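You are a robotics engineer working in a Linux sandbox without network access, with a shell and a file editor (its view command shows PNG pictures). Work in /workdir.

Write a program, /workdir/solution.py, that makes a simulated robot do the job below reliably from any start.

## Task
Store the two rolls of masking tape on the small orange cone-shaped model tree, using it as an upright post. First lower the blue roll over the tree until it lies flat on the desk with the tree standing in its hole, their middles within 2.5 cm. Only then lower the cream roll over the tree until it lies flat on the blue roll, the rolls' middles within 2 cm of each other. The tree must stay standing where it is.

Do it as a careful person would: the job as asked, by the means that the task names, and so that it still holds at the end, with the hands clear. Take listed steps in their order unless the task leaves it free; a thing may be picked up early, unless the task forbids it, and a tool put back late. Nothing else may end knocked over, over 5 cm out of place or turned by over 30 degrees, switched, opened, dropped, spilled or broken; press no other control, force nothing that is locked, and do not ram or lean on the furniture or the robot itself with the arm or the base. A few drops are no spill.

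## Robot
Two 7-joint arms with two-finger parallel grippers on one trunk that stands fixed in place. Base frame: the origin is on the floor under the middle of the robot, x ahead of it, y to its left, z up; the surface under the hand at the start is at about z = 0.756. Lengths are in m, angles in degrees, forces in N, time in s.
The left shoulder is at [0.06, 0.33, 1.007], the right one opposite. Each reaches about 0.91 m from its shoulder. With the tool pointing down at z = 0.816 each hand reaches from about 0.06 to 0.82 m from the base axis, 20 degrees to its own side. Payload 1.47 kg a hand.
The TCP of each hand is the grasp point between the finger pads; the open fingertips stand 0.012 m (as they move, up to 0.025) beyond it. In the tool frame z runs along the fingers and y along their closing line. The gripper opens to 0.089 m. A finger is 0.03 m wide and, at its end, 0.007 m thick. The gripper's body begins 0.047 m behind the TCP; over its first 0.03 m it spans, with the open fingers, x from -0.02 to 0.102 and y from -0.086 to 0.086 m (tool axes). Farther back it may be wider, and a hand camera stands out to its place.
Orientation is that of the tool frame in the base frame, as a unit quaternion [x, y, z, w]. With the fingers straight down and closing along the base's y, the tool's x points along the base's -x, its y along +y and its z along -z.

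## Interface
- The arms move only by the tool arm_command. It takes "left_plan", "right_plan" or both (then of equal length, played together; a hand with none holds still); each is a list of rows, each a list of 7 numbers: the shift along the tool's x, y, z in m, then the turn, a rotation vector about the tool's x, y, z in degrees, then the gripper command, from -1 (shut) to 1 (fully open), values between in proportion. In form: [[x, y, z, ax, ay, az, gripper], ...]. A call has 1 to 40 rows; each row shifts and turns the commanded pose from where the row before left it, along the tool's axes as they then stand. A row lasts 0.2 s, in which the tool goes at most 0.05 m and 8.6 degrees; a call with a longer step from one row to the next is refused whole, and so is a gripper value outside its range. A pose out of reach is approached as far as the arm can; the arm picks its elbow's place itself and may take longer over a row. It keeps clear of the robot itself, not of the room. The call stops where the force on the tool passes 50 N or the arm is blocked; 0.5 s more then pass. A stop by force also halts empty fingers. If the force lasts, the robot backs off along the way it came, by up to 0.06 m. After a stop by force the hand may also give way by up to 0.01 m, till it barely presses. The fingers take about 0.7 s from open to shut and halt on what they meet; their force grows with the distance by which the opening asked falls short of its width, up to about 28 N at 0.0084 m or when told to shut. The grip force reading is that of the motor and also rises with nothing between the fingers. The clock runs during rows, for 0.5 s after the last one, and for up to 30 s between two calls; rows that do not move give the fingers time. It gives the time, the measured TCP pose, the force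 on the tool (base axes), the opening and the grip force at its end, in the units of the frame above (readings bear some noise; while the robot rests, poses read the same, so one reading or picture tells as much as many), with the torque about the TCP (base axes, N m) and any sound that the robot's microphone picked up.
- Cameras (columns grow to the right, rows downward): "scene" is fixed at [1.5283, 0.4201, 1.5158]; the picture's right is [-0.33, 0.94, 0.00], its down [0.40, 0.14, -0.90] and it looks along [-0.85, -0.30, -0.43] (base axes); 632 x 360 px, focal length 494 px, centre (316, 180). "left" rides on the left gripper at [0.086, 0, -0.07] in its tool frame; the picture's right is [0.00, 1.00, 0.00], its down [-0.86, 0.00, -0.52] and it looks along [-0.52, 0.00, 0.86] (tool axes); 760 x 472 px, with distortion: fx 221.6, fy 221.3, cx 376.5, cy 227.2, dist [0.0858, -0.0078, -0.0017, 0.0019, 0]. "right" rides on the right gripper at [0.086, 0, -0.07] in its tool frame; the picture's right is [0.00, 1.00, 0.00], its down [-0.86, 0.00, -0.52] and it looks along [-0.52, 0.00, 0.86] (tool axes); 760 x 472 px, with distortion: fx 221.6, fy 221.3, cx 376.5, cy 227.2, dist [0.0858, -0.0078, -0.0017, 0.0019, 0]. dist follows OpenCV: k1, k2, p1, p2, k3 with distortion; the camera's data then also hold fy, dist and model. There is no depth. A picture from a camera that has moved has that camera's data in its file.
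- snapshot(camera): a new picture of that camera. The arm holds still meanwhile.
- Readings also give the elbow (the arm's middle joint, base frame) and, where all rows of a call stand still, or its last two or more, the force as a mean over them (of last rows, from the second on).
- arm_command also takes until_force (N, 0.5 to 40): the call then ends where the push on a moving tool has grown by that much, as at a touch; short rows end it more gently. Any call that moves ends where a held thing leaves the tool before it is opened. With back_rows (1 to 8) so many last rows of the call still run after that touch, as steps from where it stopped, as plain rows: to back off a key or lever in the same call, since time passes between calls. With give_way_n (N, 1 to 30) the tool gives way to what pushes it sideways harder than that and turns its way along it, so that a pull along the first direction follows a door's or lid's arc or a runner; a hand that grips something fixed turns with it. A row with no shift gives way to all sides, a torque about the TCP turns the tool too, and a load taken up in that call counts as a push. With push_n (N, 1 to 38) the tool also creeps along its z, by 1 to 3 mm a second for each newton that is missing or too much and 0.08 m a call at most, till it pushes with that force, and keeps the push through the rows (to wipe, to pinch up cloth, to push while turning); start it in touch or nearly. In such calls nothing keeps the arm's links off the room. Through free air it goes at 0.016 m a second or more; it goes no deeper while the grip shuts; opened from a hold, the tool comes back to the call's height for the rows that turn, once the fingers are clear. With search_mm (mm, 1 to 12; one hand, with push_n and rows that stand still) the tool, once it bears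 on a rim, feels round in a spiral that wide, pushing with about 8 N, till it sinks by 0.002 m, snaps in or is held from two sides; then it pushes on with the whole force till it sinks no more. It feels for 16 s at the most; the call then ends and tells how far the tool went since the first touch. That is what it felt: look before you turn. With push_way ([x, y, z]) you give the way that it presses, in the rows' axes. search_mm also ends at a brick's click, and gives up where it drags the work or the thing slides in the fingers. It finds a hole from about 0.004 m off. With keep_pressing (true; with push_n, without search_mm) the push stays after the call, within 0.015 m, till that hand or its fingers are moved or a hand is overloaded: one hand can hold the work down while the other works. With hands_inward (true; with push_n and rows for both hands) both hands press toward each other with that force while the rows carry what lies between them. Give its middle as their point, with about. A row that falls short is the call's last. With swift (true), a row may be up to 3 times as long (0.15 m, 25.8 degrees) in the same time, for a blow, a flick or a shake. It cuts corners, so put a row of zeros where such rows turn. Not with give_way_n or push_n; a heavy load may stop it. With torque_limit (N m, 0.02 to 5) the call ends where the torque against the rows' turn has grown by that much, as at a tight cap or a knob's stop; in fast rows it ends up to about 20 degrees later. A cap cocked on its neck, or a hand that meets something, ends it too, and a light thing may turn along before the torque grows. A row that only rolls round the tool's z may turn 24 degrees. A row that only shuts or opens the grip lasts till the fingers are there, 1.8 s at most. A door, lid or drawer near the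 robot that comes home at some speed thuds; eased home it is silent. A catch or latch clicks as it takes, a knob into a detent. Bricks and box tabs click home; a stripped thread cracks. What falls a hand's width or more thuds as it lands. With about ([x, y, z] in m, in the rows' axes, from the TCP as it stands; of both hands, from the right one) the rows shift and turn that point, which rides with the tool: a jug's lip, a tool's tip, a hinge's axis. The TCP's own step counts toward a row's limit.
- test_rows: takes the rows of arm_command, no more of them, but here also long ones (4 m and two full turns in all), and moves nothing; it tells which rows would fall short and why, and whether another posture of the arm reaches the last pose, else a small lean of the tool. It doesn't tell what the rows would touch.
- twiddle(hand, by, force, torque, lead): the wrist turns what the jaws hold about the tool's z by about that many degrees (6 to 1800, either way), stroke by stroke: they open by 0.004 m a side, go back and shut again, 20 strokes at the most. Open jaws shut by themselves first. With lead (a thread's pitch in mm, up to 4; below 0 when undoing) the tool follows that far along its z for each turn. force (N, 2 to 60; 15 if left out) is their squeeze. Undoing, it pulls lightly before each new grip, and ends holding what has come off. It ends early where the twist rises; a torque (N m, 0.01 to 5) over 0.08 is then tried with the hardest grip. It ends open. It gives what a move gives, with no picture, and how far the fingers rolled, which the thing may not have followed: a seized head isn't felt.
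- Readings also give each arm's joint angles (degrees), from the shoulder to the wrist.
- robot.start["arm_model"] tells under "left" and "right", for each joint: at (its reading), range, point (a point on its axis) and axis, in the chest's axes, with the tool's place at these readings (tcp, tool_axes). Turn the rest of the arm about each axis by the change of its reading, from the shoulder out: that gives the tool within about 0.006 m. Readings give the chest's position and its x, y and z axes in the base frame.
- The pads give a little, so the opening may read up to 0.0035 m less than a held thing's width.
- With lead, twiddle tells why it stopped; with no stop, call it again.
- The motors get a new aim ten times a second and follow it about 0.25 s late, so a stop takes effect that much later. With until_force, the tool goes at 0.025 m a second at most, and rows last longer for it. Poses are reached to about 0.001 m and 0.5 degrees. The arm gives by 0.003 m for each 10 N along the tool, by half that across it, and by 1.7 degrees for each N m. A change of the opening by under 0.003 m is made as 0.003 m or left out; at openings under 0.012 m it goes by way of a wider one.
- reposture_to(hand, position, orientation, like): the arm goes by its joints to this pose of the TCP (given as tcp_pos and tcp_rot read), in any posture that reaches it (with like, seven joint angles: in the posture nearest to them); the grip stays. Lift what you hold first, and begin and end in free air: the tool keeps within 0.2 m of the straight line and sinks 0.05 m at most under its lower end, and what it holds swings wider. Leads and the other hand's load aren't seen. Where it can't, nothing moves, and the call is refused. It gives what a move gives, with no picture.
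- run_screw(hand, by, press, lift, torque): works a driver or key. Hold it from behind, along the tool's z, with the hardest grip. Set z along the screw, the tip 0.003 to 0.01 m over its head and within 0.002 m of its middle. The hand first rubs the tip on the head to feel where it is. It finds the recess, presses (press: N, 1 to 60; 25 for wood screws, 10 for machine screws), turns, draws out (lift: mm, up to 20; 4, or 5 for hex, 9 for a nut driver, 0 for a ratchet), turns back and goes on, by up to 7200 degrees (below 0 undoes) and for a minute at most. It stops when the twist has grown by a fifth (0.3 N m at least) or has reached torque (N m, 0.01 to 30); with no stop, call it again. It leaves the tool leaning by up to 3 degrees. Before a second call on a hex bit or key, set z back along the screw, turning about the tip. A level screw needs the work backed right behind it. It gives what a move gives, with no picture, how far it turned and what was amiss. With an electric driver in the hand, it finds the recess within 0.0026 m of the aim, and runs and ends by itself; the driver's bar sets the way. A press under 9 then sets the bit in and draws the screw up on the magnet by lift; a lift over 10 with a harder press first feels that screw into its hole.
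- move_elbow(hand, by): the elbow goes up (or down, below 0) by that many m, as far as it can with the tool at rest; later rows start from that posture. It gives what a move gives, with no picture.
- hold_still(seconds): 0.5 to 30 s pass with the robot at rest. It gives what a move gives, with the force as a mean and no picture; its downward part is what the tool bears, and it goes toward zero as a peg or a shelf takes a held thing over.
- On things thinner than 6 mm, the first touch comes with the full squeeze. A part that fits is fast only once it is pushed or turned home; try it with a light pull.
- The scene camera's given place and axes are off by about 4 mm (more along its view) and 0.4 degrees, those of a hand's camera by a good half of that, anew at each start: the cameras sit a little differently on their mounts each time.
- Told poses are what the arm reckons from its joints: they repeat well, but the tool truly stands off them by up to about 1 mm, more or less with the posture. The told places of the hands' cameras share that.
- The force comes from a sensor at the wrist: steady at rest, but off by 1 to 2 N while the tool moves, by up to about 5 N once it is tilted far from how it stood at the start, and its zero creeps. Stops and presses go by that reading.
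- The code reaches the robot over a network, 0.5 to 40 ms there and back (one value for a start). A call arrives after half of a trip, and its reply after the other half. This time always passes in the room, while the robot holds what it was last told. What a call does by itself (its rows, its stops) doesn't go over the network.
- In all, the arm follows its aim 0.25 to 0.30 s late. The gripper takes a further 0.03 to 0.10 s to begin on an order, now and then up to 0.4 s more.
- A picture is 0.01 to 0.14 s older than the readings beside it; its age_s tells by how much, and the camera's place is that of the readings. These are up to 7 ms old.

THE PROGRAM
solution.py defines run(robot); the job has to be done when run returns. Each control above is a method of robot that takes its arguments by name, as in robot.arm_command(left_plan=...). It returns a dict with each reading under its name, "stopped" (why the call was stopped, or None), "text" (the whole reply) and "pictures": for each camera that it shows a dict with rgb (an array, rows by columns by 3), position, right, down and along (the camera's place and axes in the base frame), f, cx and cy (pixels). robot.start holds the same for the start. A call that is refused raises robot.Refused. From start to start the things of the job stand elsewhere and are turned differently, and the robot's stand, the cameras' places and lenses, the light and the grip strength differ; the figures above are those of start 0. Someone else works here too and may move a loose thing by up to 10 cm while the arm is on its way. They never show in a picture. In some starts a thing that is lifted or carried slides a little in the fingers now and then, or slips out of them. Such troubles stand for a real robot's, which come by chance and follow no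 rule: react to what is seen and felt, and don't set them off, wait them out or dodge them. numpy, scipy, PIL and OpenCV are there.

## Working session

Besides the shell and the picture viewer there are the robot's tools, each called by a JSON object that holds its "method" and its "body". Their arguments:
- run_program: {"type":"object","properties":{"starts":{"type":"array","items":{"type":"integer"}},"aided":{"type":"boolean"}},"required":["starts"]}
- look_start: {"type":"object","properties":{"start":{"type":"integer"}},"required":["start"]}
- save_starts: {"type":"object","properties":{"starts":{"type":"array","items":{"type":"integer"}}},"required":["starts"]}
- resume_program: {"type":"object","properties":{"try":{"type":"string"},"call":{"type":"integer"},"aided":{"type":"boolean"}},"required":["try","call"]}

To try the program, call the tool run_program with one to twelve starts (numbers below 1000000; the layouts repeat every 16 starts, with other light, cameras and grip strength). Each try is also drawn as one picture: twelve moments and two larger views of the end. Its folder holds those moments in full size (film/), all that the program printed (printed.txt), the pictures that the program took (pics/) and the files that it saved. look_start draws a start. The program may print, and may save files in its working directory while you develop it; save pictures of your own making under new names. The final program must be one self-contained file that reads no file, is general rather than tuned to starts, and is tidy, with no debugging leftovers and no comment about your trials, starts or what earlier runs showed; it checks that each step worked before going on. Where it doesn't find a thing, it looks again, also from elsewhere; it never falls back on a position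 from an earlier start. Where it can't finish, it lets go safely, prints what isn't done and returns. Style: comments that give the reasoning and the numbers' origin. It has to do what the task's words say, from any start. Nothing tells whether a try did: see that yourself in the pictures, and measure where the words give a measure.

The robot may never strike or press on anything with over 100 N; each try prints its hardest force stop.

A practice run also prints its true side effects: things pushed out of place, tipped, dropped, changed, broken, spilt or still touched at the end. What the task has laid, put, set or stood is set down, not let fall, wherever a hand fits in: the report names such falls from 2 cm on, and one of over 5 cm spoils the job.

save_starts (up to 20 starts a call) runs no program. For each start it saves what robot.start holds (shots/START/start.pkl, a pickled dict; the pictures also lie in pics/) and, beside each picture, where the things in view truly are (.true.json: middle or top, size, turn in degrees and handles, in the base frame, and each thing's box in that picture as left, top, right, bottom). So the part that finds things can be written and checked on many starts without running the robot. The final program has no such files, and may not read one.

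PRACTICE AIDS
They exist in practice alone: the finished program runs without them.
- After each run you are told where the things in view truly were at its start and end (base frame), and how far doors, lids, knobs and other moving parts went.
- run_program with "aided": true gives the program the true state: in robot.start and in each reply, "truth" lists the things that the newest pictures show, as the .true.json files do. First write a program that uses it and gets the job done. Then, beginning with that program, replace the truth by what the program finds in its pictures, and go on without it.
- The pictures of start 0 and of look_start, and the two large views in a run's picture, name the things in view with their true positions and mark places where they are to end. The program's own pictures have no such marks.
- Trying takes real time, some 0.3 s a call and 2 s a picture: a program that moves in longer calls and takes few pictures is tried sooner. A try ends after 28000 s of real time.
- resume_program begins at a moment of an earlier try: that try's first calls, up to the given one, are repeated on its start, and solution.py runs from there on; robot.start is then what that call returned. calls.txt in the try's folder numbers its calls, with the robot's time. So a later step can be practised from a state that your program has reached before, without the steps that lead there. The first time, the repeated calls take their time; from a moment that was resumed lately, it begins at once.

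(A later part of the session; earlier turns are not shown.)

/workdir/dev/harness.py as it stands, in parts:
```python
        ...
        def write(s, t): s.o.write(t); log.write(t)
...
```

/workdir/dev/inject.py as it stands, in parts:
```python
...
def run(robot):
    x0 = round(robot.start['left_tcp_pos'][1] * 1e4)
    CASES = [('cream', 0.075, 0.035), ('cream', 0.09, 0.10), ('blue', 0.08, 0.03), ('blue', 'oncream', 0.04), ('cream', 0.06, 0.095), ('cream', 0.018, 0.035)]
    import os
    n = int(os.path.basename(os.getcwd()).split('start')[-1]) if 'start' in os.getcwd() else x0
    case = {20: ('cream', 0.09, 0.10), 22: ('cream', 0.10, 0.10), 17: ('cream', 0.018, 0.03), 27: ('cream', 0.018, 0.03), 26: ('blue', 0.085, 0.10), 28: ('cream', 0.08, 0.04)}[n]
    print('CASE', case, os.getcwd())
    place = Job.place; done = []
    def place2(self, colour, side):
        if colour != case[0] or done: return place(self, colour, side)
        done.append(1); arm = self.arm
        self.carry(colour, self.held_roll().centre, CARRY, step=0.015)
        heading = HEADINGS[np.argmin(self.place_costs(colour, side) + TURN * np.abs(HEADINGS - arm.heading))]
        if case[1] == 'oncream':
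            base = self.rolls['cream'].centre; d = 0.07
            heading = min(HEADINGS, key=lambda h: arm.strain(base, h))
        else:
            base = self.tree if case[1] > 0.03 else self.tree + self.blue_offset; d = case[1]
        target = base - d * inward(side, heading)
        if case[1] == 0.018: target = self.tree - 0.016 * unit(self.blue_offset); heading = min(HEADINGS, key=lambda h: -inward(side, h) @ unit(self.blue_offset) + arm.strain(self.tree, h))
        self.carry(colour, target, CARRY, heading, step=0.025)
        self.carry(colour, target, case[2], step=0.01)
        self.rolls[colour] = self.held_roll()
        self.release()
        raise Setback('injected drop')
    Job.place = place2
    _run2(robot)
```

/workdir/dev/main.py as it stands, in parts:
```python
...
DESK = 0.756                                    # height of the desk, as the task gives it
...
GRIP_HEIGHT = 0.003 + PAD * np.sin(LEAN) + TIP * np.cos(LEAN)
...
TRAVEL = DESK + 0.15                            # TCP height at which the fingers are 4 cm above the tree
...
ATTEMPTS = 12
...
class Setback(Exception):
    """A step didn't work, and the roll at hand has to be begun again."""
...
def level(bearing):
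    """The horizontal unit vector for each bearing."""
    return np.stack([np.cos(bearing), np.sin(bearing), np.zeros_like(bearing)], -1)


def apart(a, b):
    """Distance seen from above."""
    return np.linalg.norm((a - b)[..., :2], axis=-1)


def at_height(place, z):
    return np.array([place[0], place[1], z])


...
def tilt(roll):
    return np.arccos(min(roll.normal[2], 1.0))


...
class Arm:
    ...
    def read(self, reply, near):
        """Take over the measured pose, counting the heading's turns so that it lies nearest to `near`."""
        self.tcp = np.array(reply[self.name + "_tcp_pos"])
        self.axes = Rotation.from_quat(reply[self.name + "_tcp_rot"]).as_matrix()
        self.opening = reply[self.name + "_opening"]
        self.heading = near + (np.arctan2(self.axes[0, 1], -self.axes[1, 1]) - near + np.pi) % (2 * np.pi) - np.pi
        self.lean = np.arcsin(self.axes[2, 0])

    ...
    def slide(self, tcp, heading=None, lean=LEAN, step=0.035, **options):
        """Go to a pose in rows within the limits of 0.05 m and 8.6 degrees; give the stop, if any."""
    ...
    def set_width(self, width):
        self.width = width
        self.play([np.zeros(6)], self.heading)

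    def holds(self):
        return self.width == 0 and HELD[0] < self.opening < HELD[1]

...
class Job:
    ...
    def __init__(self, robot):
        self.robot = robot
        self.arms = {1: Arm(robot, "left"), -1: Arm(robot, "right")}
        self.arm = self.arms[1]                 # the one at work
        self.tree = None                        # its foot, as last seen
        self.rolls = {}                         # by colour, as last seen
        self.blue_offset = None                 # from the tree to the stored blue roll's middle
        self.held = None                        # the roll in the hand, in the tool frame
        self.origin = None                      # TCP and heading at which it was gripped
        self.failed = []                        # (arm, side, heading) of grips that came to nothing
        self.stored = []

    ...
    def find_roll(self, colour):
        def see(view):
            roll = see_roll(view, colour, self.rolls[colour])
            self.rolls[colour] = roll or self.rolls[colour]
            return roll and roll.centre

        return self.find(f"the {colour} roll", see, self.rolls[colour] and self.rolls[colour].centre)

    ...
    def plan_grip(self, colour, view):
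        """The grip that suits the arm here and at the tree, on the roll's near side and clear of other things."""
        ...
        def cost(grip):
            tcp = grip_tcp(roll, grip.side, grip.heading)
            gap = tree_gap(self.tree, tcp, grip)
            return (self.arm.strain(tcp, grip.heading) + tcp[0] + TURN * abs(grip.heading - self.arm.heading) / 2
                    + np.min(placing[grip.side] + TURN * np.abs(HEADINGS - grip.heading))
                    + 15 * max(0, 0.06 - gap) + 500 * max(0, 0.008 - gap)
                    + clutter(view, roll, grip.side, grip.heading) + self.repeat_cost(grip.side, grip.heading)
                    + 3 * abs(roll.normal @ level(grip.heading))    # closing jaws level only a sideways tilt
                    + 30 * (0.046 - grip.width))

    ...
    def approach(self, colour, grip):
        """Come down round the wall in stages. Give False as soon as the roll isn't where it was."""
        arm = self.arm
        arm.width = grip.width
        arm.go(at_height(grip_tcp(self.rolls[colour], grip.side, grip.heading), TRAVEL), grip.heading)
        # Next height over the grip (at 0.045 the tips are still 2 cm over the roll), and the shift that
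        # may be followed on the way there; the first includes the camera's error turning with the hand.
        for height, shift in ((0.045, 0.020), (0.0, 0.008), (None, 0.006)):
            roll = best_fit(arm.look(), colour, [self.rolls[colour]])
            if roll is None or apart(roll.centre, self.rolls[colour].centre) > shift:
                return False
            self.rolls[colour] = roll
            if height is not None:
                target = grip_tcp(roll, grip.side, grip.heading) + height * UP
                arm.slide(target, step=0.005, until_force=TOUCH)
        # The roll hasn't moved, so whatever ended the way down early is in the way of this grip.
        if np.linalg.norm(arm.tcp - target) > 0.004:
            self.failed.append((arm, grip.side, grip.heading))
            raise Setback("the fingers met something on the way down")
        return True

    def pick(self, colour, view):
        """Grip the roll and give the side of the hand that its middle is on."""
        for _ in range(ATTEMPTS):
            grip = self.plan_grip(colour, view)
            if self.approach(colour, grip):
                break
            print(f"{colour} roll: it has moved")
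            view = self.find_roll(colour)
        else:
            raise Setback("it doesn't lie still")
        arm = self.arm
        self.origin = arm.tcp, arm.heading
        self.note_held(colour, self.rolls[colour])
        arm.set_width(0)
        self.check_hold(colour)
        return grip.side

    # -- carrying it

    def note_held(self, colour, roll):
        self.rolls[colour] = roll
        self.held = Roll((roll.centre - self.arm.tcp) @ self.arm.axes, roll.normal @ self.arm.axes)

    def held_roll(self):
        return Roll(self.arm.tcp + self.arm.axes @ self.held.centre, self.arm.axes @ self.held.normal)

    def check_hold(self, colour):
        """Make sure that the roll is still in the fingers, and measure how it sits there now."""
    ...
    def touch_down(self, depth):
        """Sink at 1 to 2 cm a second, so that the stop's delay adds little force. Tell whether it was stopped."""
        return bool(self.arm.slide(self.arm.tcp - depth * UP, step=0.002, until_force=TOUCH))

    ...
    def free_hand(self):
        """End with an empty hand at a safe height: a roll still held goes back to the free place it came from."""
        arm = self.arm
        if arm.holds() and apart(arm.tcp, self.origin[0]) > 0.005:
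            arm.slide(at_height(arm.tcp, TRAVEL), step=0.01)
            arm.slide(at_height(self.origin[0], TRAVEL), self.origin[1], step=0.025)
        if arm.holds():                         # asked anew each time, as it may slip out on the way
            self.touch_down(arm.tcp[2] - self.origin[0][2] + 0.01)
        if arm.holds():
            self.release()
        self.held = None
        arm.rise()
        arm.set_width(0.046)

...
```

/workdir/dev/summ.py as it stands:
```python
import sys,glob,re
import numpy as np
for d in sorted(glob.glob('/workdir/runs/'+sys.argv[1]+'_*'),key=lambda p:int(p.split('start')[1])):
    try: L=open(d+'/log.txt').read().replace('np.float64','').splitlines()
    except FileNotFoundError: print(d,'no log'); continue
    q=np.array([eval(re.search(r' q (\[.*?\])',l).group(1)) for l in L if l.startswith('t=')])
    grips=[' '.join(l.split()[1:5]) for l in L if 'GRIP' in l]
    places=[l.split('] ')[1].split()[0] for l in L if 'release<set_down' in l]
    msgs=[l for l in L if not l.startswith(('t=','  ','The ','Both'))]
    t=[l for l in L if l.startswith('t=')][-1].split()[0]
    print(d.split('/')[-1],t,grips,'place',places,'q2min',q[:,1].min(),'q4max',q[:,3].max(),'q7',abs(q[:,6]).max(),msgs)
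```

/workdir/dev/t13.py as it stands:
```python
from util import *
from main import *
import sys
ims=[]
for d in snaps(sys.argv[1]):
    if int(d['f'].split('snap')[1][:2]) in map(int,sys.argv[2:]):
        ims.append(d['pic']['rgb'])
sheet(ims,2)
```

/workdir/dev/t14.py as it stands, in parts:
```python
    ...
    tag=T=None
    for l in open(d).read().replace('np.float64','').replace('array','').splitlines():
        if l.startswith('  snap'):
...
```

```bash
cd /workdir/dev && sed 's/np.float64//g; s/array//g' ../runs/014_start28/log.txt | grep -A400 'injected drop' | grep -E 'GRIP|pick<store|carry<|touch_down|snap.*(check_hold|stands)|roll:' | cut -c1-128 | head -48; python3 t13.py 014_start28 22 23
```

```text
cream roll: injected drop
  snap 27 stands [([0.396, 0.14, 0.768], 0), ([0.366, 0.217, 0.784], 17)] [0.405, 0.142, 0.796] 0
  GRIP cream left 1 -60 0.046 clutter 0.17 gap 0.052
t=105.3 l pick<store n1 [0.4051, 0.2409, 0.8032] -60 o 0.0205 F [-0.7, -0.4, 0.5] q [81, -33, -90, 161, -45, 15, -28] 
  snap 32 check_hold [([0.398, 0.139, 0.768], 0), ([0.369, 0.212, 0.785], 17)] [0.405, 0.142, 0.796] 0
t=107.7 l carry<place n7 [0.4054, 0.2407, 0.9032] -60 o 0.0205 F [-0.5, -0.3, -1.3] q [64, -50, -62, 157, -38, 40, -26] 
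  snap 33 check_hold [([0.398, 0.139, 0.768], 0), ([0.369, 0.212, 0.885], 17)] [0.405, 0.142, 0.796] 0
cream roll: it has slid too far in the fingers
t=116.3 l touch_down<free_hand n40 [0.4056, 0.2402, 0.8035] -60 o 0.0205 F [-0.9, -0.5, -1.4] q [81, -33, -90, 161, -45, 14, -28
  snap 35 stands [([0.398, 0.138, 0.768], 0), ([0.37, 0.211, 0.784], 18)] [0.405, 0.142, 0.796] 0
  GRIP cream left 1 60 0.046 clutter 0.18 gap 0.022
t=138.8 l pick<store n1 [0.3283, 0.2339, 0.794] 60 o 0.0223 F [0.6, -0.1, 1.2] q [28, -12, 3, 164, -42, 36, 127] 
  snap 40 check_hold [([0.398, 0.138, 0.768], 0), ([0.371, 0.215, 0.784], 17)] [0.405, 0.142, 0.796] 0
t=141.2 l carry<place n7 [0.3288, 0.2333, 0.8953] 60 o 0.0223 F [0.3, -0.2, -0.7] q [36, -31, 0, 159, -28, 57, 112] 
  snap 41 check_hold [([0.398, 0.138, 0.768], 0), ([0.371, 0.215, 0.885], 17)] [0.405, 0.142, 0.796] 0
t=142.4 l carry<place n1 [0.3283, 0.2335, 0.888] 60 o 0.0223 F [0.1, -0.4, -0.4] q [35, -30, 1, 160, -29, 56, 114] 
  snap 42 check_hold [([0.398, 0.138, 0.768], 0), ([0.371, 0.215, 0.878], 17)] [0.405, 0.142, 0.796] 0
t=144.2 l carry<place n4 [0.3573, 0.1563, 0.8831] 60 o 0.0223 F [0.4, -0.1, -0.5] q [37, -13, 6, 147, -27, 55, 120] 
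  snap 43 check_hold [([0.398, 0.138, 0.768], 0), ([0.4, 0.138, 0.873], 17)] [0.405, 0.142, 0.796] 0
t=147.4 l carry<place n8 [0.3523, 0.1574, 0.8481] 60 o 0.0223 F [0.5, -0.3, -0.4] q [36, -9, 7, 149, -30, 50, 124] 
  snap 44 check_hold [([0.398, 0.138, 0.768], 0), ([0.395, 0.139, 0.838], 17)] [0.405, 0.142, 0.796] 0
cream roll: it has slid too far in the fingers
t=159.2 l touch_down<free_hand n40 [0.3299, 0.2342, 0.794] 60 o 0.0223 F [0.3, -0.1, 0.6] q [28, -12, 3, 164, -43, 36, 128] stop
  snap 46 stands [([0.399, 0.138, 0.768], 0), ([0.372, 0.216, 0.784], 17)] [0.405, 0.142, 0.796] 0
  GRIP cream left -1 -105 0.046 clutter 0.29 gap 0.043
t=184.0 l pick<store n1 [0.3305, 0.2287, 0.7979] -105 o 0.0205 F [-0.1, 0.3, 1.7] q [78, -58, -88, 161, -52, 46, -64] 
  snap 52 check_hold [([0.399, 0.137, 0.768], 0), ([0.372, 0.211, 0.785], 17)] [0.405, 0.142, 0.796] 0
t=186.5 l carry<place n7 [0.3306, 0.2285, 0.8971] -105 o 0.0196 F [0.0, 0.0, -1.2] q [72, -65, -66, 156, -37, 64, -63] 
  snap 53 check_hold [([0.399, 0.136, 0.768], 0), ([0.372, 0.209, 0.879], 15)] [0.405, 0.142, 0.796] 0
t=187.9 l carry<place n2 [0.3265, 0.2177, 0.8998] -90 o 0.0191 F [-0.2, 0.0, -1.3] q [66, -65, -62, 162, -37, 57, -49] 
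  snap 54 check_hold [([0.399, 0.136, 0.768], 0), ([0.371, 0.21, 0.882], 15)] [0.405, 0.142, 0.796] 0
cream roll: it has slid too far in the fingers
t=198.1 l touch_down<free_hand n40 [0.3311, 0.2283, 0.8064] -105 o 0.0196 F [0.1, 0.0, -1.3] q [78, -58, -86, 160, -50, 48, -65]
  snap 56 stands [([0.399, 0.135, 0.768], 0), ([0.371, 0.209, 0.784], 17)] [0.405, 0.142, 0.796] 0
  GRIP cream left 1 -60 0.046 clutter 0.18 gap 0.043
t=223.1 l pick<store n1 [0.4105, 0.2328, 0.8035] -60 o 0.0205 F [-0.9, -0.4, 0.3] q [84, -32, -91, 160, -44, 13, -27] 
  snap 61 check_hold [([0.401, 0.134, 0.768], 0), ([0.375, 0.203, 0.785], 19)] [0.405, 0.141, 0.796] 0
t=225.5 l carry<place n7 [0.4102, 0.2327, 0.9038] -60 o 0.02 F [-0.5, -0.4, -1.6] q [66, -48, -63, 157, -38, 39, -25] 
  snap 62 check_hold [([0.401, 0.134, 0.768], 0), ([0.375, 0.204, 0.885], 19)] [0.405, 0.141, 0.796] 0
cream roll: it has slid too far in the fingers
t=234.1 l touch_down<free_hand n40 [0.4111, 0.2323, 0.8044] -60 o 0.02 F [-0.6, -0.5, -1.5] q [84, -31, -90, 160, -42, 13, -28] 
  snap 64 stands [([0.401, 0.134, 0.768], 0), ([0.375, 0.203, 0.785], 18)] [0.406, 0.141, 0.796] 0
  GRIP cream left 1 -60 0.046 clutter 0.18 gap 0.039
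t=256.7 l pick<store n1 [0.4153, 0.228, 0.8033] -60 o 0.0196 F [-0.5, -0.9, 1.8] q [87, -30, -92, 160, -42, 12, -28] 
  snap 69 check_hold [([0.403, 0.132, 0.768], 0), ([0.38, 0.199, 0.786], 19)] [0.413, 0.131, 0.796] 3
t=259.1 l carry<place n7 [0.4147, 0.2272, 0.9033] -60 o 0.0196 F [-0.4, -0.5, -1.3] q [67, -46, -63, 156, -37, 38, -24] 
  snap 70 check_hold [([0.403, 0.132, 0.768], 0), ([0.38, 0.198, 0.885], 19)] [0.412, 0.133, 0.796] 0
cream roll: it has slid too far in the fingers
```

View /tmp/a.png

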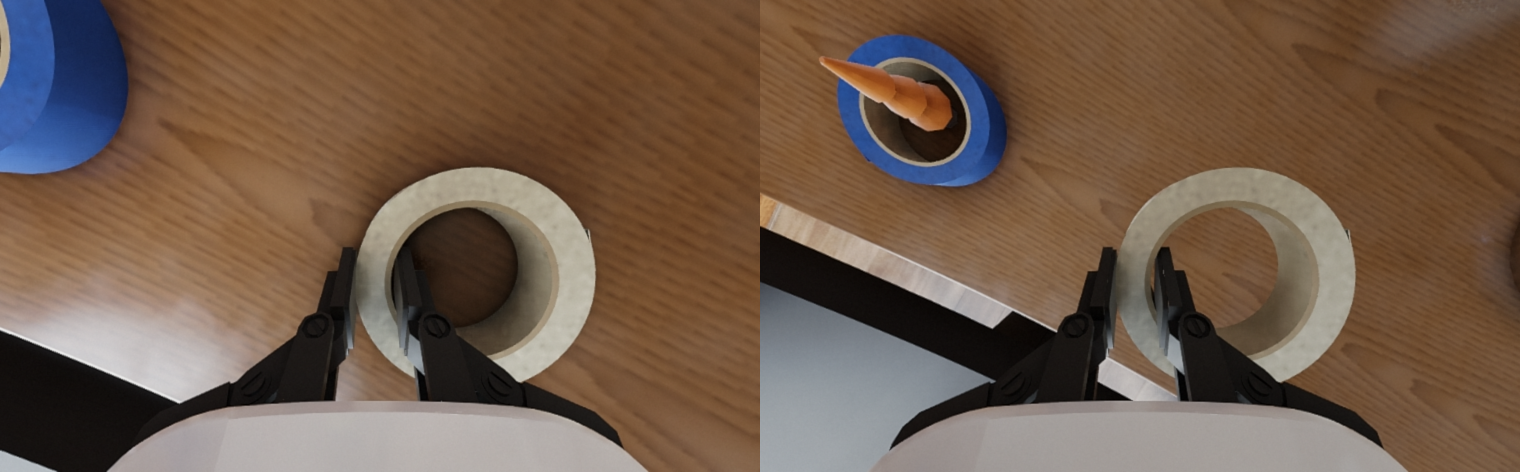

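```bash
cd /workdir/dev && python3 - <<'E'
s=open('main.py').read()
def rep(a,b):
    global s
    assert s.count(a)==1,(s.count(a),a); s=s.replace(a,b)
rep('''                    + 3 * abs(roll.normal @ level(grip.heading))    # closing jaws level only a sideways tilt
''','''                    + 12 * max(0, abs(roll.normal @ level(grip.heading)) - 0.05)    # jaws level only a sideways tilt
''')
rep('''        # The roll hasn't moved, so whatever ended the way down early is in the way of this grip.
        if np.linalg.norm(arm.tcp - target) > 0.004:
            self.failed.append((arm, grip.side, grip.heading))
            raise Setback("the fingers met something on the way down")
''','''        # The roll hasn't moved, so whatever ended the way down early is in the way of this grip.
        if np.linalg.norm(arm.tcp - target) > 0.004:
            raise Setback("the fingers met something on the way down")
''')
a=s.index('    def pick(self'); b=s.index('    # -- carrying it')
s=s[:a]+'''    def pick(self, colour, view):
        """Grip the roll and give the side of the hand that its middle is on."""
        for _ in range(ATTEMPTS):
            grip = self.plan_grip(colour, view)
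            try:
                if self.approach(colour, grip):
                    break
            except Setback:
                self.failed.append((self.arm, grip.side, grip.heading))
                raise
            print(f"{colour} roll: it has moved")
            view = self.find_roll(colour)
        else:
            raise Setback("it doesn't lie still")
        arm, roll = self.arm, self.rolls[colour]
        # A roll propped on the other one is clear of it 3 mm farther downhill for each degree of its tilt.
        self.free_spot = at_height(arm.tcp + 0.17 * roll.normal, TRAVEL), arm.heading
        self.note_held(colour, roll)
        arm.set_width(0)
        self.check_hold(colour)
        return grip.side

'''+s[b:]
rep('''        self.origin = None                      # TCP and heading at which it was gripped
''','''        self.free_spot = None                   # TCP and heading above the place where it can be put back
''')
rep('''        if arm.holds() and apart(arm.tcp, self.origin[0]) > 0.005:
            arm.slide(at_height(arm.tcp, TRAVEL), step=0.01)
            arm.slide(at_height(self.origin[0], TRAVEL), self.origin[1], step=0.025)
''','''        if arm.holds() and apart(arm.tcp, self.free_spot[0]) > 0.01:
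            arm.slide(at_height(arm.tcp, TRAVEL), step=0.01)
            arm.slide(*self.free_spot, step=0.025)
''')
rep("self.touch_down(arm.tcp[2] - self.origin[0][2] + 0.01)","self.touch_down(arm.tcp[2] - DESK - GRIP_HEIGHT + 0.01)")
open('main.py','w').write(s)
s=open('inject.py').read()
s=s.replace("case = {20: ('cream', 0.09, 0.10), 22: ('cream', 0.10, 0.10), 17: ('cream', 0.018, 0.03), 27: ('cream', 0.018, 0.03), 26: ('blue', 0.085, 0.10), 28: ('cream', 0.08, 0.04)}[n]","case = ('cream', 0.08, 0.04) if n != 29 else ('blue', 'oncream', 0.04)")
open('inject.py','w').write(s)
E
awk 'length>120{print FILENAME": "FNR": "length}' main.py; cat main.py harness.py inject.py > ../solution.py
```

```text
(no output)
```

{"method": "run_program", "body": {"starts": [28,18,25,29], "aided": true}}

```text
start 28: the program ran to its end; ended at 136 s after 103 calls; force stops 0; side effects: none; picture: runs/015_start28/film.png
truly, at the start (base frame, m): masking tape middle [0.474, 0.417, 0.768], turned -113.0 degrees; desk window side top [0.38, -0.01, 0.756], turned 90.0 degrees; masking tape middle [0.412, -0.114, 0.768], turned 53.0 degrees; model tree middle [0.405, 0.142, 0.796], turned 90.0 degrees; desk lamp arm middle [0.596, -0.134, 1.292], turned to 0.1 degrees (shut -15.0, open 35.0); model lorry middle [0.65, 0.427, 0.776], turned 90.0 degrees
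truly, at the end (base frame, m): masking tape middle [0.396, 0.138, 0.768], turned -109.0 degrees; desk window side top [0.38, -0.01, 0.756], turned 90.0 degrees; masking tape middle [0.394, 0.135, 0.793], turned 60.0 degrees; model tree middle [0.405, 0.142, 0.796], turned 90.0 degrees; computer power button middle [0.592, -0.575, 0.891], slid to -0.0 (shut 0.0, open 0.002); desk lamp middle [0.605, -0.45, 1.041], turned 90.0 degrees; desk lamp switch middle [0.642, -0.42, 0.783], turned to -0.0 degrees (shut 0.0, open 40.0); model lorry middle [0.65, 0.427, 0.776], turned 90.0 degrees
truly, parts that move: desk lamp arm turns from -15 (shut) to 35 (open) degrees: 0.1 at the start, 0.1 to 0.1 on the way, 0.1 at the end; calculator plus key slides from 0 (shut) to 2 (open) mm: -0 at the start, -0 to -0 on the way, -0 at the end; calculator equals key slides from 0 (shut) to 2 (open) mm: -0 at the start, -0 to -0 on the way, -0 at the end; calculator point key slides from 0 (shut) to 2 (open) mm: -0 at the start, -0 to -0 on the way, -0 at the end; calculator minus key slides from 0 (shut) to 2 (open) mm: -0 at the start, -0 to -0 on the way, -0 at the end; calculator zero key slides from 0 (shut) to 2 (open) mm: -0 at the start, -0 to -0 on the way, -0 at the end; calculator three key slides from 0 (shut) to 2 (open) mm: -0 at the start, -0 to -0 on the way, -0 at the end; calculator two key slides from 0 (shut) to 2 (open) mm: -0 at the start, -0 to -0 on the way, -0 at the end
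CASE ('cream', 0.08, 0.04) /workdir/runs/015_start28
The blue roll lies flat round the tree, within 11 mm of the tree's middle.
cream roll: injected drop
The cream roll lies flat round the tree, within 10 mm of the blue roll's middle.
Both rolls are stored on the tree.

start 18: the program ran to its end; ended at 170 s after 137 calls; force stops 0; side effects: none; picture: runs/015_start18/film.png
truly, at the start (base frame, m): masking tape middle [0.372, 0.371, 0.768], turned -80.0 degrees; desk window side top [0.33, 0.04, 0.756], turned 90.0 degrees; masking tape middle [0.377, -0.006, 0.768], turned -118.0 degrees; model tree middle [0.284, 0.184, 0.796], turned 90.0 degrees; calculator plus key middle [0.652, 0.112, 0.771], slid to -0.0 (shut 0.0, open 0.002); calculator equals key middle [0.652, 0.134, 0.771], slid to -0.0 (shut 0.0, open 0.002); calculator minus key middle [0.674, 0.112, 0.771], slid to -0.0 (shut 0.0, open 0.002); calculator point key middle [0.652, 0.156, 0.771], slid to -0.0 (shut 0.0, open 0.002); calculator three key middle [0.674, 0.134, 0.771], slid to -0.0 (shut 0.0, open 0.002); calculator zero key middle [0.652, 0.178, 0.771], slid to -0.0 (shut 0.0, open 0.002); calculator times key middle [0.696, 0.112, 0.771], slid to -0.0 (shut 0.0, open 0.002); calculator two key middle [0.674, 0.156, 0.771], slid to -0.0 (shut 0.0, open 0.002); model lorry middle [0.6, 0.468, 0.776], turned 90.0 degrees; calculator six key middle [0.696, 0.134, 0.771], slid to -0.0 (shut 0.0, open 0.002); calculator one key middle [0.674, 0.178, 0.771], slid to -0.0 (shut 0.0, open 0.002); calculator five key middle [0.696, 0.156, 0.771], slid to -0.0 (shut 0.0, open 0.002)
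truly, at the end (base frame, m): masking tape middle [0.281, 0.175, 0.768], turned -102.0 degrees; desk window side top [0.33, 0.04, 0.756], turned 90.0 degrees; masking tape middle [0.282, 0.171, 0.793], turned -108.0 degrees; model tree middle [0.284, 0.184, 0.796], turned 90.0 degrees; desk lamp middle [0.555, -0.4, 1.041], turned 90.0 degrees; desk lamp switch middle [0.592, -0.37, 0.783], turned to -0.0 degrees (shut 0.0, open 40.0); computer middle [0.613, -0.75, 0.983], turned 121.0 degrees; calculator zero key middle [0.652, 0.178, 0.771], slid to -0.0 (shut 0.0, open 0.002)
truly, parts that move: calculator plus key slides from 0 (shut) to 2 (open) mm: -0 at the start, -0 to -0 on the way, -0 at the end; calculator equals key slides from 0 (shut) to 2 (open) mm: -0 at the start, -0 to -0 on the way, -0 at the end; calculator minus key slides from 0 (shut) to 2 (open) mm: -0 at the start, -0 to -0 on the way, -0 at the end; calculator point key slides from 0 (shut) to 2 (open) mm: -0 at the start, -0 to -0 on the way, -0 at the end; calculator three key slides from 0 (shut) to 2 (open) mm: -0 at the start, -0 to -0 on the way, -0 at the end; calculator zero key slides from 0 (shut) to 2 (open) mm: -0 at the start, -0 to -0 on the way, -0 at the end; calculator times key slides from 0 (shut) to 2 (open) mm: -0 at the start, -0 to -0 on the way, -0 at the end; calculator two key slides from 0 (shut) to 2 (open) mm: -0 at the start, -0 to -0 on the way, -0 at the end
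CASE ('cream', 0.08, 0.04) /workdir/runs/015_start18
The blue roll lies flat round the tree, within 12 mm of the tree's middle.
cream roll: injected drop
cream roll: it isn't in the fingers
cream roll: it isn't in the fingers
The cream roll lies flat round the tree, within 10 mm of the blue roll's middle.
Both rolls are stored on the tree.

start 25: the program ran to its end; ended at 210 s after 148 calls; force stops 0; side effects: none; picture: runs/015_start25/film.png
truly, at the start (base frame, m): masking tape middle [0.41, 0.358, 0.768], turned -40.0 degrees; desk window side top [0.33, -0.01, 0.756], turned 90.0 degrees; masking tape middle [0.257, -0.345, 0.768], turned -110.0 degrees; model tree middle [0.373, -0.178, 0.796], turned 90.0 degrees; desk lamp middle [0.555, -0.45, 1.041], turned 90.0 degrees; desk lamp switch middle [0.592, -0.42, 0.783], turned to -0.0 degrees (shut 0.0, open 40.0); mug middle [0.72, -0.25, 0.803], turned -70.0 degrees; calculator equals key middle [0.652, 0.084, 0.771], slid to -0.0 (shut 0.0, open 0.002); calculator plus key middle [0.652, 0.062, 0.771], slid to -0.0 (shut 0.0, open 0.002); calculator point key middle [0.652, 0.106, 0.771], slid to -0.0 (shut 0.0, open 0.002); calculator zero key middle [0.652, 0.128, 0.771], slid to -0.0 (shut 0.0, open 0.002)
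truly, at the end (base frame, m): masking tape middle [0.364, -0.178, 0.768], turned -44.0 degrees; desk window side top [0.33, -0.01, 0.756], turned 90.0 degrees; masking tape middle [0.363, -0.174, 0.793], turned 22.0 degrees; model tree middle [0.373, -0.178, 0.796], turned 90.0 degrees; desk lamp middle [0.555, -0.45, 1.041], turned 90.0 degrees; desk lamp switch middle [0.592, -0.42, 0.783], turned to -0.0 degrees (shut 0.0, open 40.0); model lorry middle [0.552, 0.31, 0.776], turned 90.0 degrees; computer middle [0.613, -0.8, 0.983], turned 121.0 degrees; mug middle [0.72, -0.25, 0.803], turned -70.0 degrees
truly, parts that move: desk lamp switch turns from 0 (shut) to 40 (open) degrees: -0 at the start, -0 to -0 on the way, -0 at the end; calculator equals key slides from 0 (shut) to 2 (open) mm: -0 at the start, -0 to -0 on the way, -0 at the end; calculator plus key slides from 0 (shut) to 2 (open) mm: -0 at the start, -0 to -0 on the way, -0 at the end; calculator point key slides from 0 (shut) to 2 (open) mm: -0 at the start, -0 to -0 on the way, -0 at the end; calculator zero key slides from 0 (shut) to 2 (open) mm: -0 at the start, -0 to -0 on the way, -0 at the end; calculator three key slides from 0 (shut) to 2 (open) mm: -0 at the start, -0 to -0 on the way, -0 at the end; calculator minus key slides from 0 (shut) to 2 (open) mm: -0 at the start, -0 to -0 on the way, -0 at the end; calculator two key slides from 0 (shut) to 2 (open) mm: -0 at the start, -0 to -0 on the way, -0 at the end
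CASE ('cream', 0.08, 0.04) /workdir/runs/015_start25
The blue roll lies flat round the tree, within 13 mm of the tree's middle.
cream roll: it has moved
cream roll: injected drop
cream roll: it doesn't come to rest where it should
The cream roll lies flat round the tree, within 10 mm of the blue roll's middle.
Both rolls are stored on the tree.

start 29: the program ran to its end; ended at 148 s after 104 calls; force stops 0; side effects: none; picture: runs/015_start29/film.png
truly, at the start (base frame, m): masking tape middle [0.325, 0.298, 0.768], turned -171.0 degrees; desk window side top [0.38, -0.06, 0.756], turned 90.0 degrees; masking tape middle [0.462, -0.322, 0.768], turned 26.0 degrees; model tree middle [0.415, -0.006, 0.796], turned 90.0 degrees; model lorry middle [0.538, 0.26, 0.776], turned 90.0 degrees
truly, at the end (base frame, m): masking tape middle [0.414, 0.004, 0.768], turned 81.0 degrees; desk window side top [0.38, -0.06, 0.756], turned 90.0 degrees; masking tape middle [0.414, 0.005, 0.793], turned 34.0 degrees; model tree middle [0.415, -0.006, 0.796], turned 90.0 degrees; computer power button middle [0.592, -0.625, 0.891], slid to -0.0 (shut 0.0, open 0.002); desk lamp middle [0.605, -0.5, 1.041], turned 90.0 degrees; model lorry middle [0.538, 0.26, 0.776], turned 90.0 degrees; desk lamp switch middle [0.642, -0.47, 0.783], turned to -0.0 degrees (shut 0.0, open 40.0)
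truly, parts that move: calculator zero key slides from 0 (shut) to 2 (open) mm: -0 at the start, -0 to -0 on the way, -0 at the end; calculator point key slides from 0 (shut) to 2 (open) mm: -0 at the start, -0 to -0 on the way, -0 at the end; calculator equals key slides from 0 (shut) to 2 (open) mm: -0 at the start, -0 to -0 on the way, -0 at the end; calculator plus key slides from 0 (shut) to 2 (open) mm: -0 at the start, -0 to -0 on the way, -0 at the end; calculator one key slides from 0 (shut) to 2 (open) mm: -0 at the start, -0 to -0 on the way, -0 at the end; calculator two key slides from 0 (shut) to 2 (open) mm: -0 at the start, -0 to -0 on the way, -0 at the end; calculator three key slides from 0 (shut) to 2 (open) mm: -0 at the start, -0 to -0 on the way, -0 at the end; calculator minus key slides from 0 (shut) to 2 (open) mm: -0 at the start, -0 to -0 on the way, -0 at the end
CASE ('blue', 'oncream', 0.04) /workdir/runs/015_start29
blue roll: injected drop
The blue roll lies flat round the tree, within 12 mm of the tree's middle.
The cream roll lies flat round the tree, within 10 mm of the blue roll's middle.
Both rolls are stored on the tree.
```

```bash
cd /workdir/dev && python3 summ.py 015; sed 's/np.float64//g; s/array//g' ../runs/015_start25/log.txt | grep -A400 'injected drop' | grep -B32 -A6 "come to rest" | grep -vE 'fit_tree' | cut -c1-200
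```

```text
015_start18 t=170.4 ['blue left -1 60', 'cream left -1 0', 'cream left -1 60', 'cream left -1 60', 'cream left -1 60'] place ['45', '45'] q2min -53 q4max 165 q7 144 ['cream roll: injected drop', "cream roll: it isn't in the fingers", "cream roll: it isn't in the fingers"]
015_start25 t=210.2 ['blue left -1 -75', 'cream right 1 -90', 'cream right 1 -90', 'cream right 1 -15', 'cream right 1 60'] place ['-75', '105'] q2min -54 q4max 170 q7 149 ['cream roll: it has moved', 'cream roll: injected drop', "cream roll: it doesn't come to rest where it should"]
015_start28 t=136.2 ['blue left 1 60', 'cream left 1 30', 'cream left 1 30'] place ['60', '30'] q2min -73 q4max 172 q7 145 ['cream roll: injected drop']
015_start29 t=147.8 ['blue left -1 75', 'blue right 1 -60', 'cream right 1 0'] place ['-30', '0'] q2min -61 q4max 161 q7 140 ['blue roll: injected drop']
  GRIP cream right 1 -15 0.046 clutter 0.03 gap 0.041
t=121.4 r go<approach n4 [0.4046, -0.061, 0.9065] -15 o 0.0455 F [-1.7, 0.7, -0.9] q [-12, -15, 56, 142, -14, 35, 70] 
  snap 33 approach [([0.363, -0.177, 0.768], 0), ([0.393, -0.103, 0.784], 17)] [0.373, -0.178, 0.796] 0
     best_fit ('cream', [0.3985, -0.1059, 0.7899], (17.5), 'q', (0.98))
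t=124.9 r approach<pick n14 [0.4057, -0.0603, 0.8388] -15 o 0.0455 F [-1.7, 1.1, -1.1] q [-28, 4, 72, 142, -49, 32, 99] 
  snap 34 approach [([0.363, -0.177, 0.768], 0), ([0.393, -0.103, 0.784], 17)] [0.373, -0.178, 0.796] 0
     best_fit ('cream', [0.3974, -0.1058, 0.789], (16.5), 'q', (0.97))
t=127.4 r approach<pick n9 [0.4046, -0.0618, 0.7945] -15 o 0.0455 F [-1.4, 0.7, -1.0] q [-17, 17, 60, 140, -69, 37, 114] 
  snap 35 approach [([0.363, -0.177, 0.768], 0), ([0.393, -0.103, 0.784], 17)] [0.373, -0.178, 0.796] 0
     best_fit ('cream', [0.3972, -0.1059, 0.7886], (16.1), 'q', (0.97))
t=128.7 r pick<store n1 [0.4044, -0.0618, 0.7946] -15 o 0.022 F [-0.8, 0.7, -0.1] q [-17, 17, 60, 140, -69, 37, 114] 
  snap 36 check_hold [([0.364, -0.178, 0.768], 0), ([0.398, -0.106, 0.784], 17)] [0.373, -0.178, 0.796] 0
     best_fit ('cream', [0.4017, -0.1088, 0.7888], (17.1), 'q', (0.94))
t=131.1 r carry<place n7 [0.4032, -0.0611, 0.8917] -15 o 0.0217 F [-1.5, 0.7, -2.4] q [-17, -15, 61, 144, -15, 32, 72] 
  snap 37 check_hold [([0.364, -0.178, 0.768], 0), ([0.397, -0.106, 0.879], 15)] [0.373, -0.178, 0.796] 0
     best_fit ('cream', [0.4009, -0.1087, 0.8834], (14.2), 'q', (0.94))
t=132.3 r carry<place n1 [0.4041, -0.0617, 0.8901] -15 o 0.0217 F [-1.4, 0.8, -2.2] q [-17, -14, 62, 144, -15, 32, 72] 
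  snap 38 check_hold [([0.364, -0.178, 0.768], 0), ([0.398, -0.106, 0.877], 14)] [0.373, -0.178, 0.796] 0
     best_fit ('cream', [0.4018, -0.1094, 0.8817], (14.2), 'q', (0.95))
t=134.1 r carry<place n4 [0.366, -0.1331, 0.8906] -15 o 0.0217 F [-1.4, 0.3, -2.4] q [1, -30, 43, 159, 0, 30, 57] 
  snap 39 check_hold [([0.364, -0.178, 0.768], 0), ([0.36, -0.178, 0.878], 15)] [0.373, -0.178, 0.796] 0
     best_fit ('cream', [0.3639, -0.1805, 0.8823], (15.3), 'q', (0.99))
t=135.3 r centre_on_tree<place n1 [0.3648, -0.1329, 0.8901] -15 o 0.0217 F [-1.3, 0.7, -2.0] q [0, -30, 43, 159, -1, 30, 58] 
t=137.6 r carry<place n9 [0.3644, -0.1326, 0.8472] -15 o 0.0217 F [-1.4, 0.7, -2.1] q [-8, -23, 51, 161, -6, 21, 64] 
  snap 40 check_hold [([0.364, -0.178, 0.768], 0), ([0.358, -0.177, 0.834], 15)] [0.373, -0.178, 0.796] 0
     best_fit ('cream', [0.3623, -0.1802, 0.8385], (15.4), 'q', (0.97))
t=141.8 r touch_down<set_down n33 [0.3657, -0.1327, 0.8202] -15 o 0.0217 F [-1.6, 0.0, -0.3] q [-19, -19, 62, 162, -13, 15, 70] stopped in row 16 (right hand): the force on the tool changed by as much
  snap 41 check_hold [([0.364, -0.178, 0.768], 0), ([0.359, -0.177, 0.807], 15)] [0.373, -0.178, 0.796] 0
     best_fit ('cream', [0.3633, -0.1807, 0.8113], (14.2), 'q', (0.97))
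cream roll: it doesn't come to rest where it should
t=144.6 r free_hand<store n9 [0.3652, -0.1325, 0.906] -15 o 0.0213 F [-1.6, 0.6, -2.4] q [3, -32, 40, 158, 1, 34, 55] 
t=146.3 r free_hand<store n6 [0.4172, -0.0162, 0.9062] -15 o 0.0213 F [-1.5, 0.8, -2.2] q [-25, -2, 73, 133, -31, 41, 86] 
t=154.3 r touch_down<free_hand n40 [0.4158, -0.0161, 0.7949] -15 o 0.0213 F [-1.5, 0.7, -1.1] q [-7, 24, 55, 132, -69, 43, 116] stopped in row 37 (right hand): the force on the tool changed by as much
t=155.3 r release<free_hand n1 [0.4166, -0.0167, 0.7949] -15 o 0.0304 F [-1.7, 0.6, -1.0] q [-7, 24, 55, 132, -69, 43, 116] 
t=157.2 r go<rise n7 [0.4167, -0.0165, 0.8557] -15 o 0.0304 F [-1.3, 0.7, -1.1] q [-16, 13, 65, 132, -52, 43, 102] 
t=158.2 r go<rise n2 [0.4169, -0.0164, 0.9059] -15 o 0.0304 F [-1.6, 0.4, -1.5] q [-24, -2, 72, 133, -31, 41, 86] 
```

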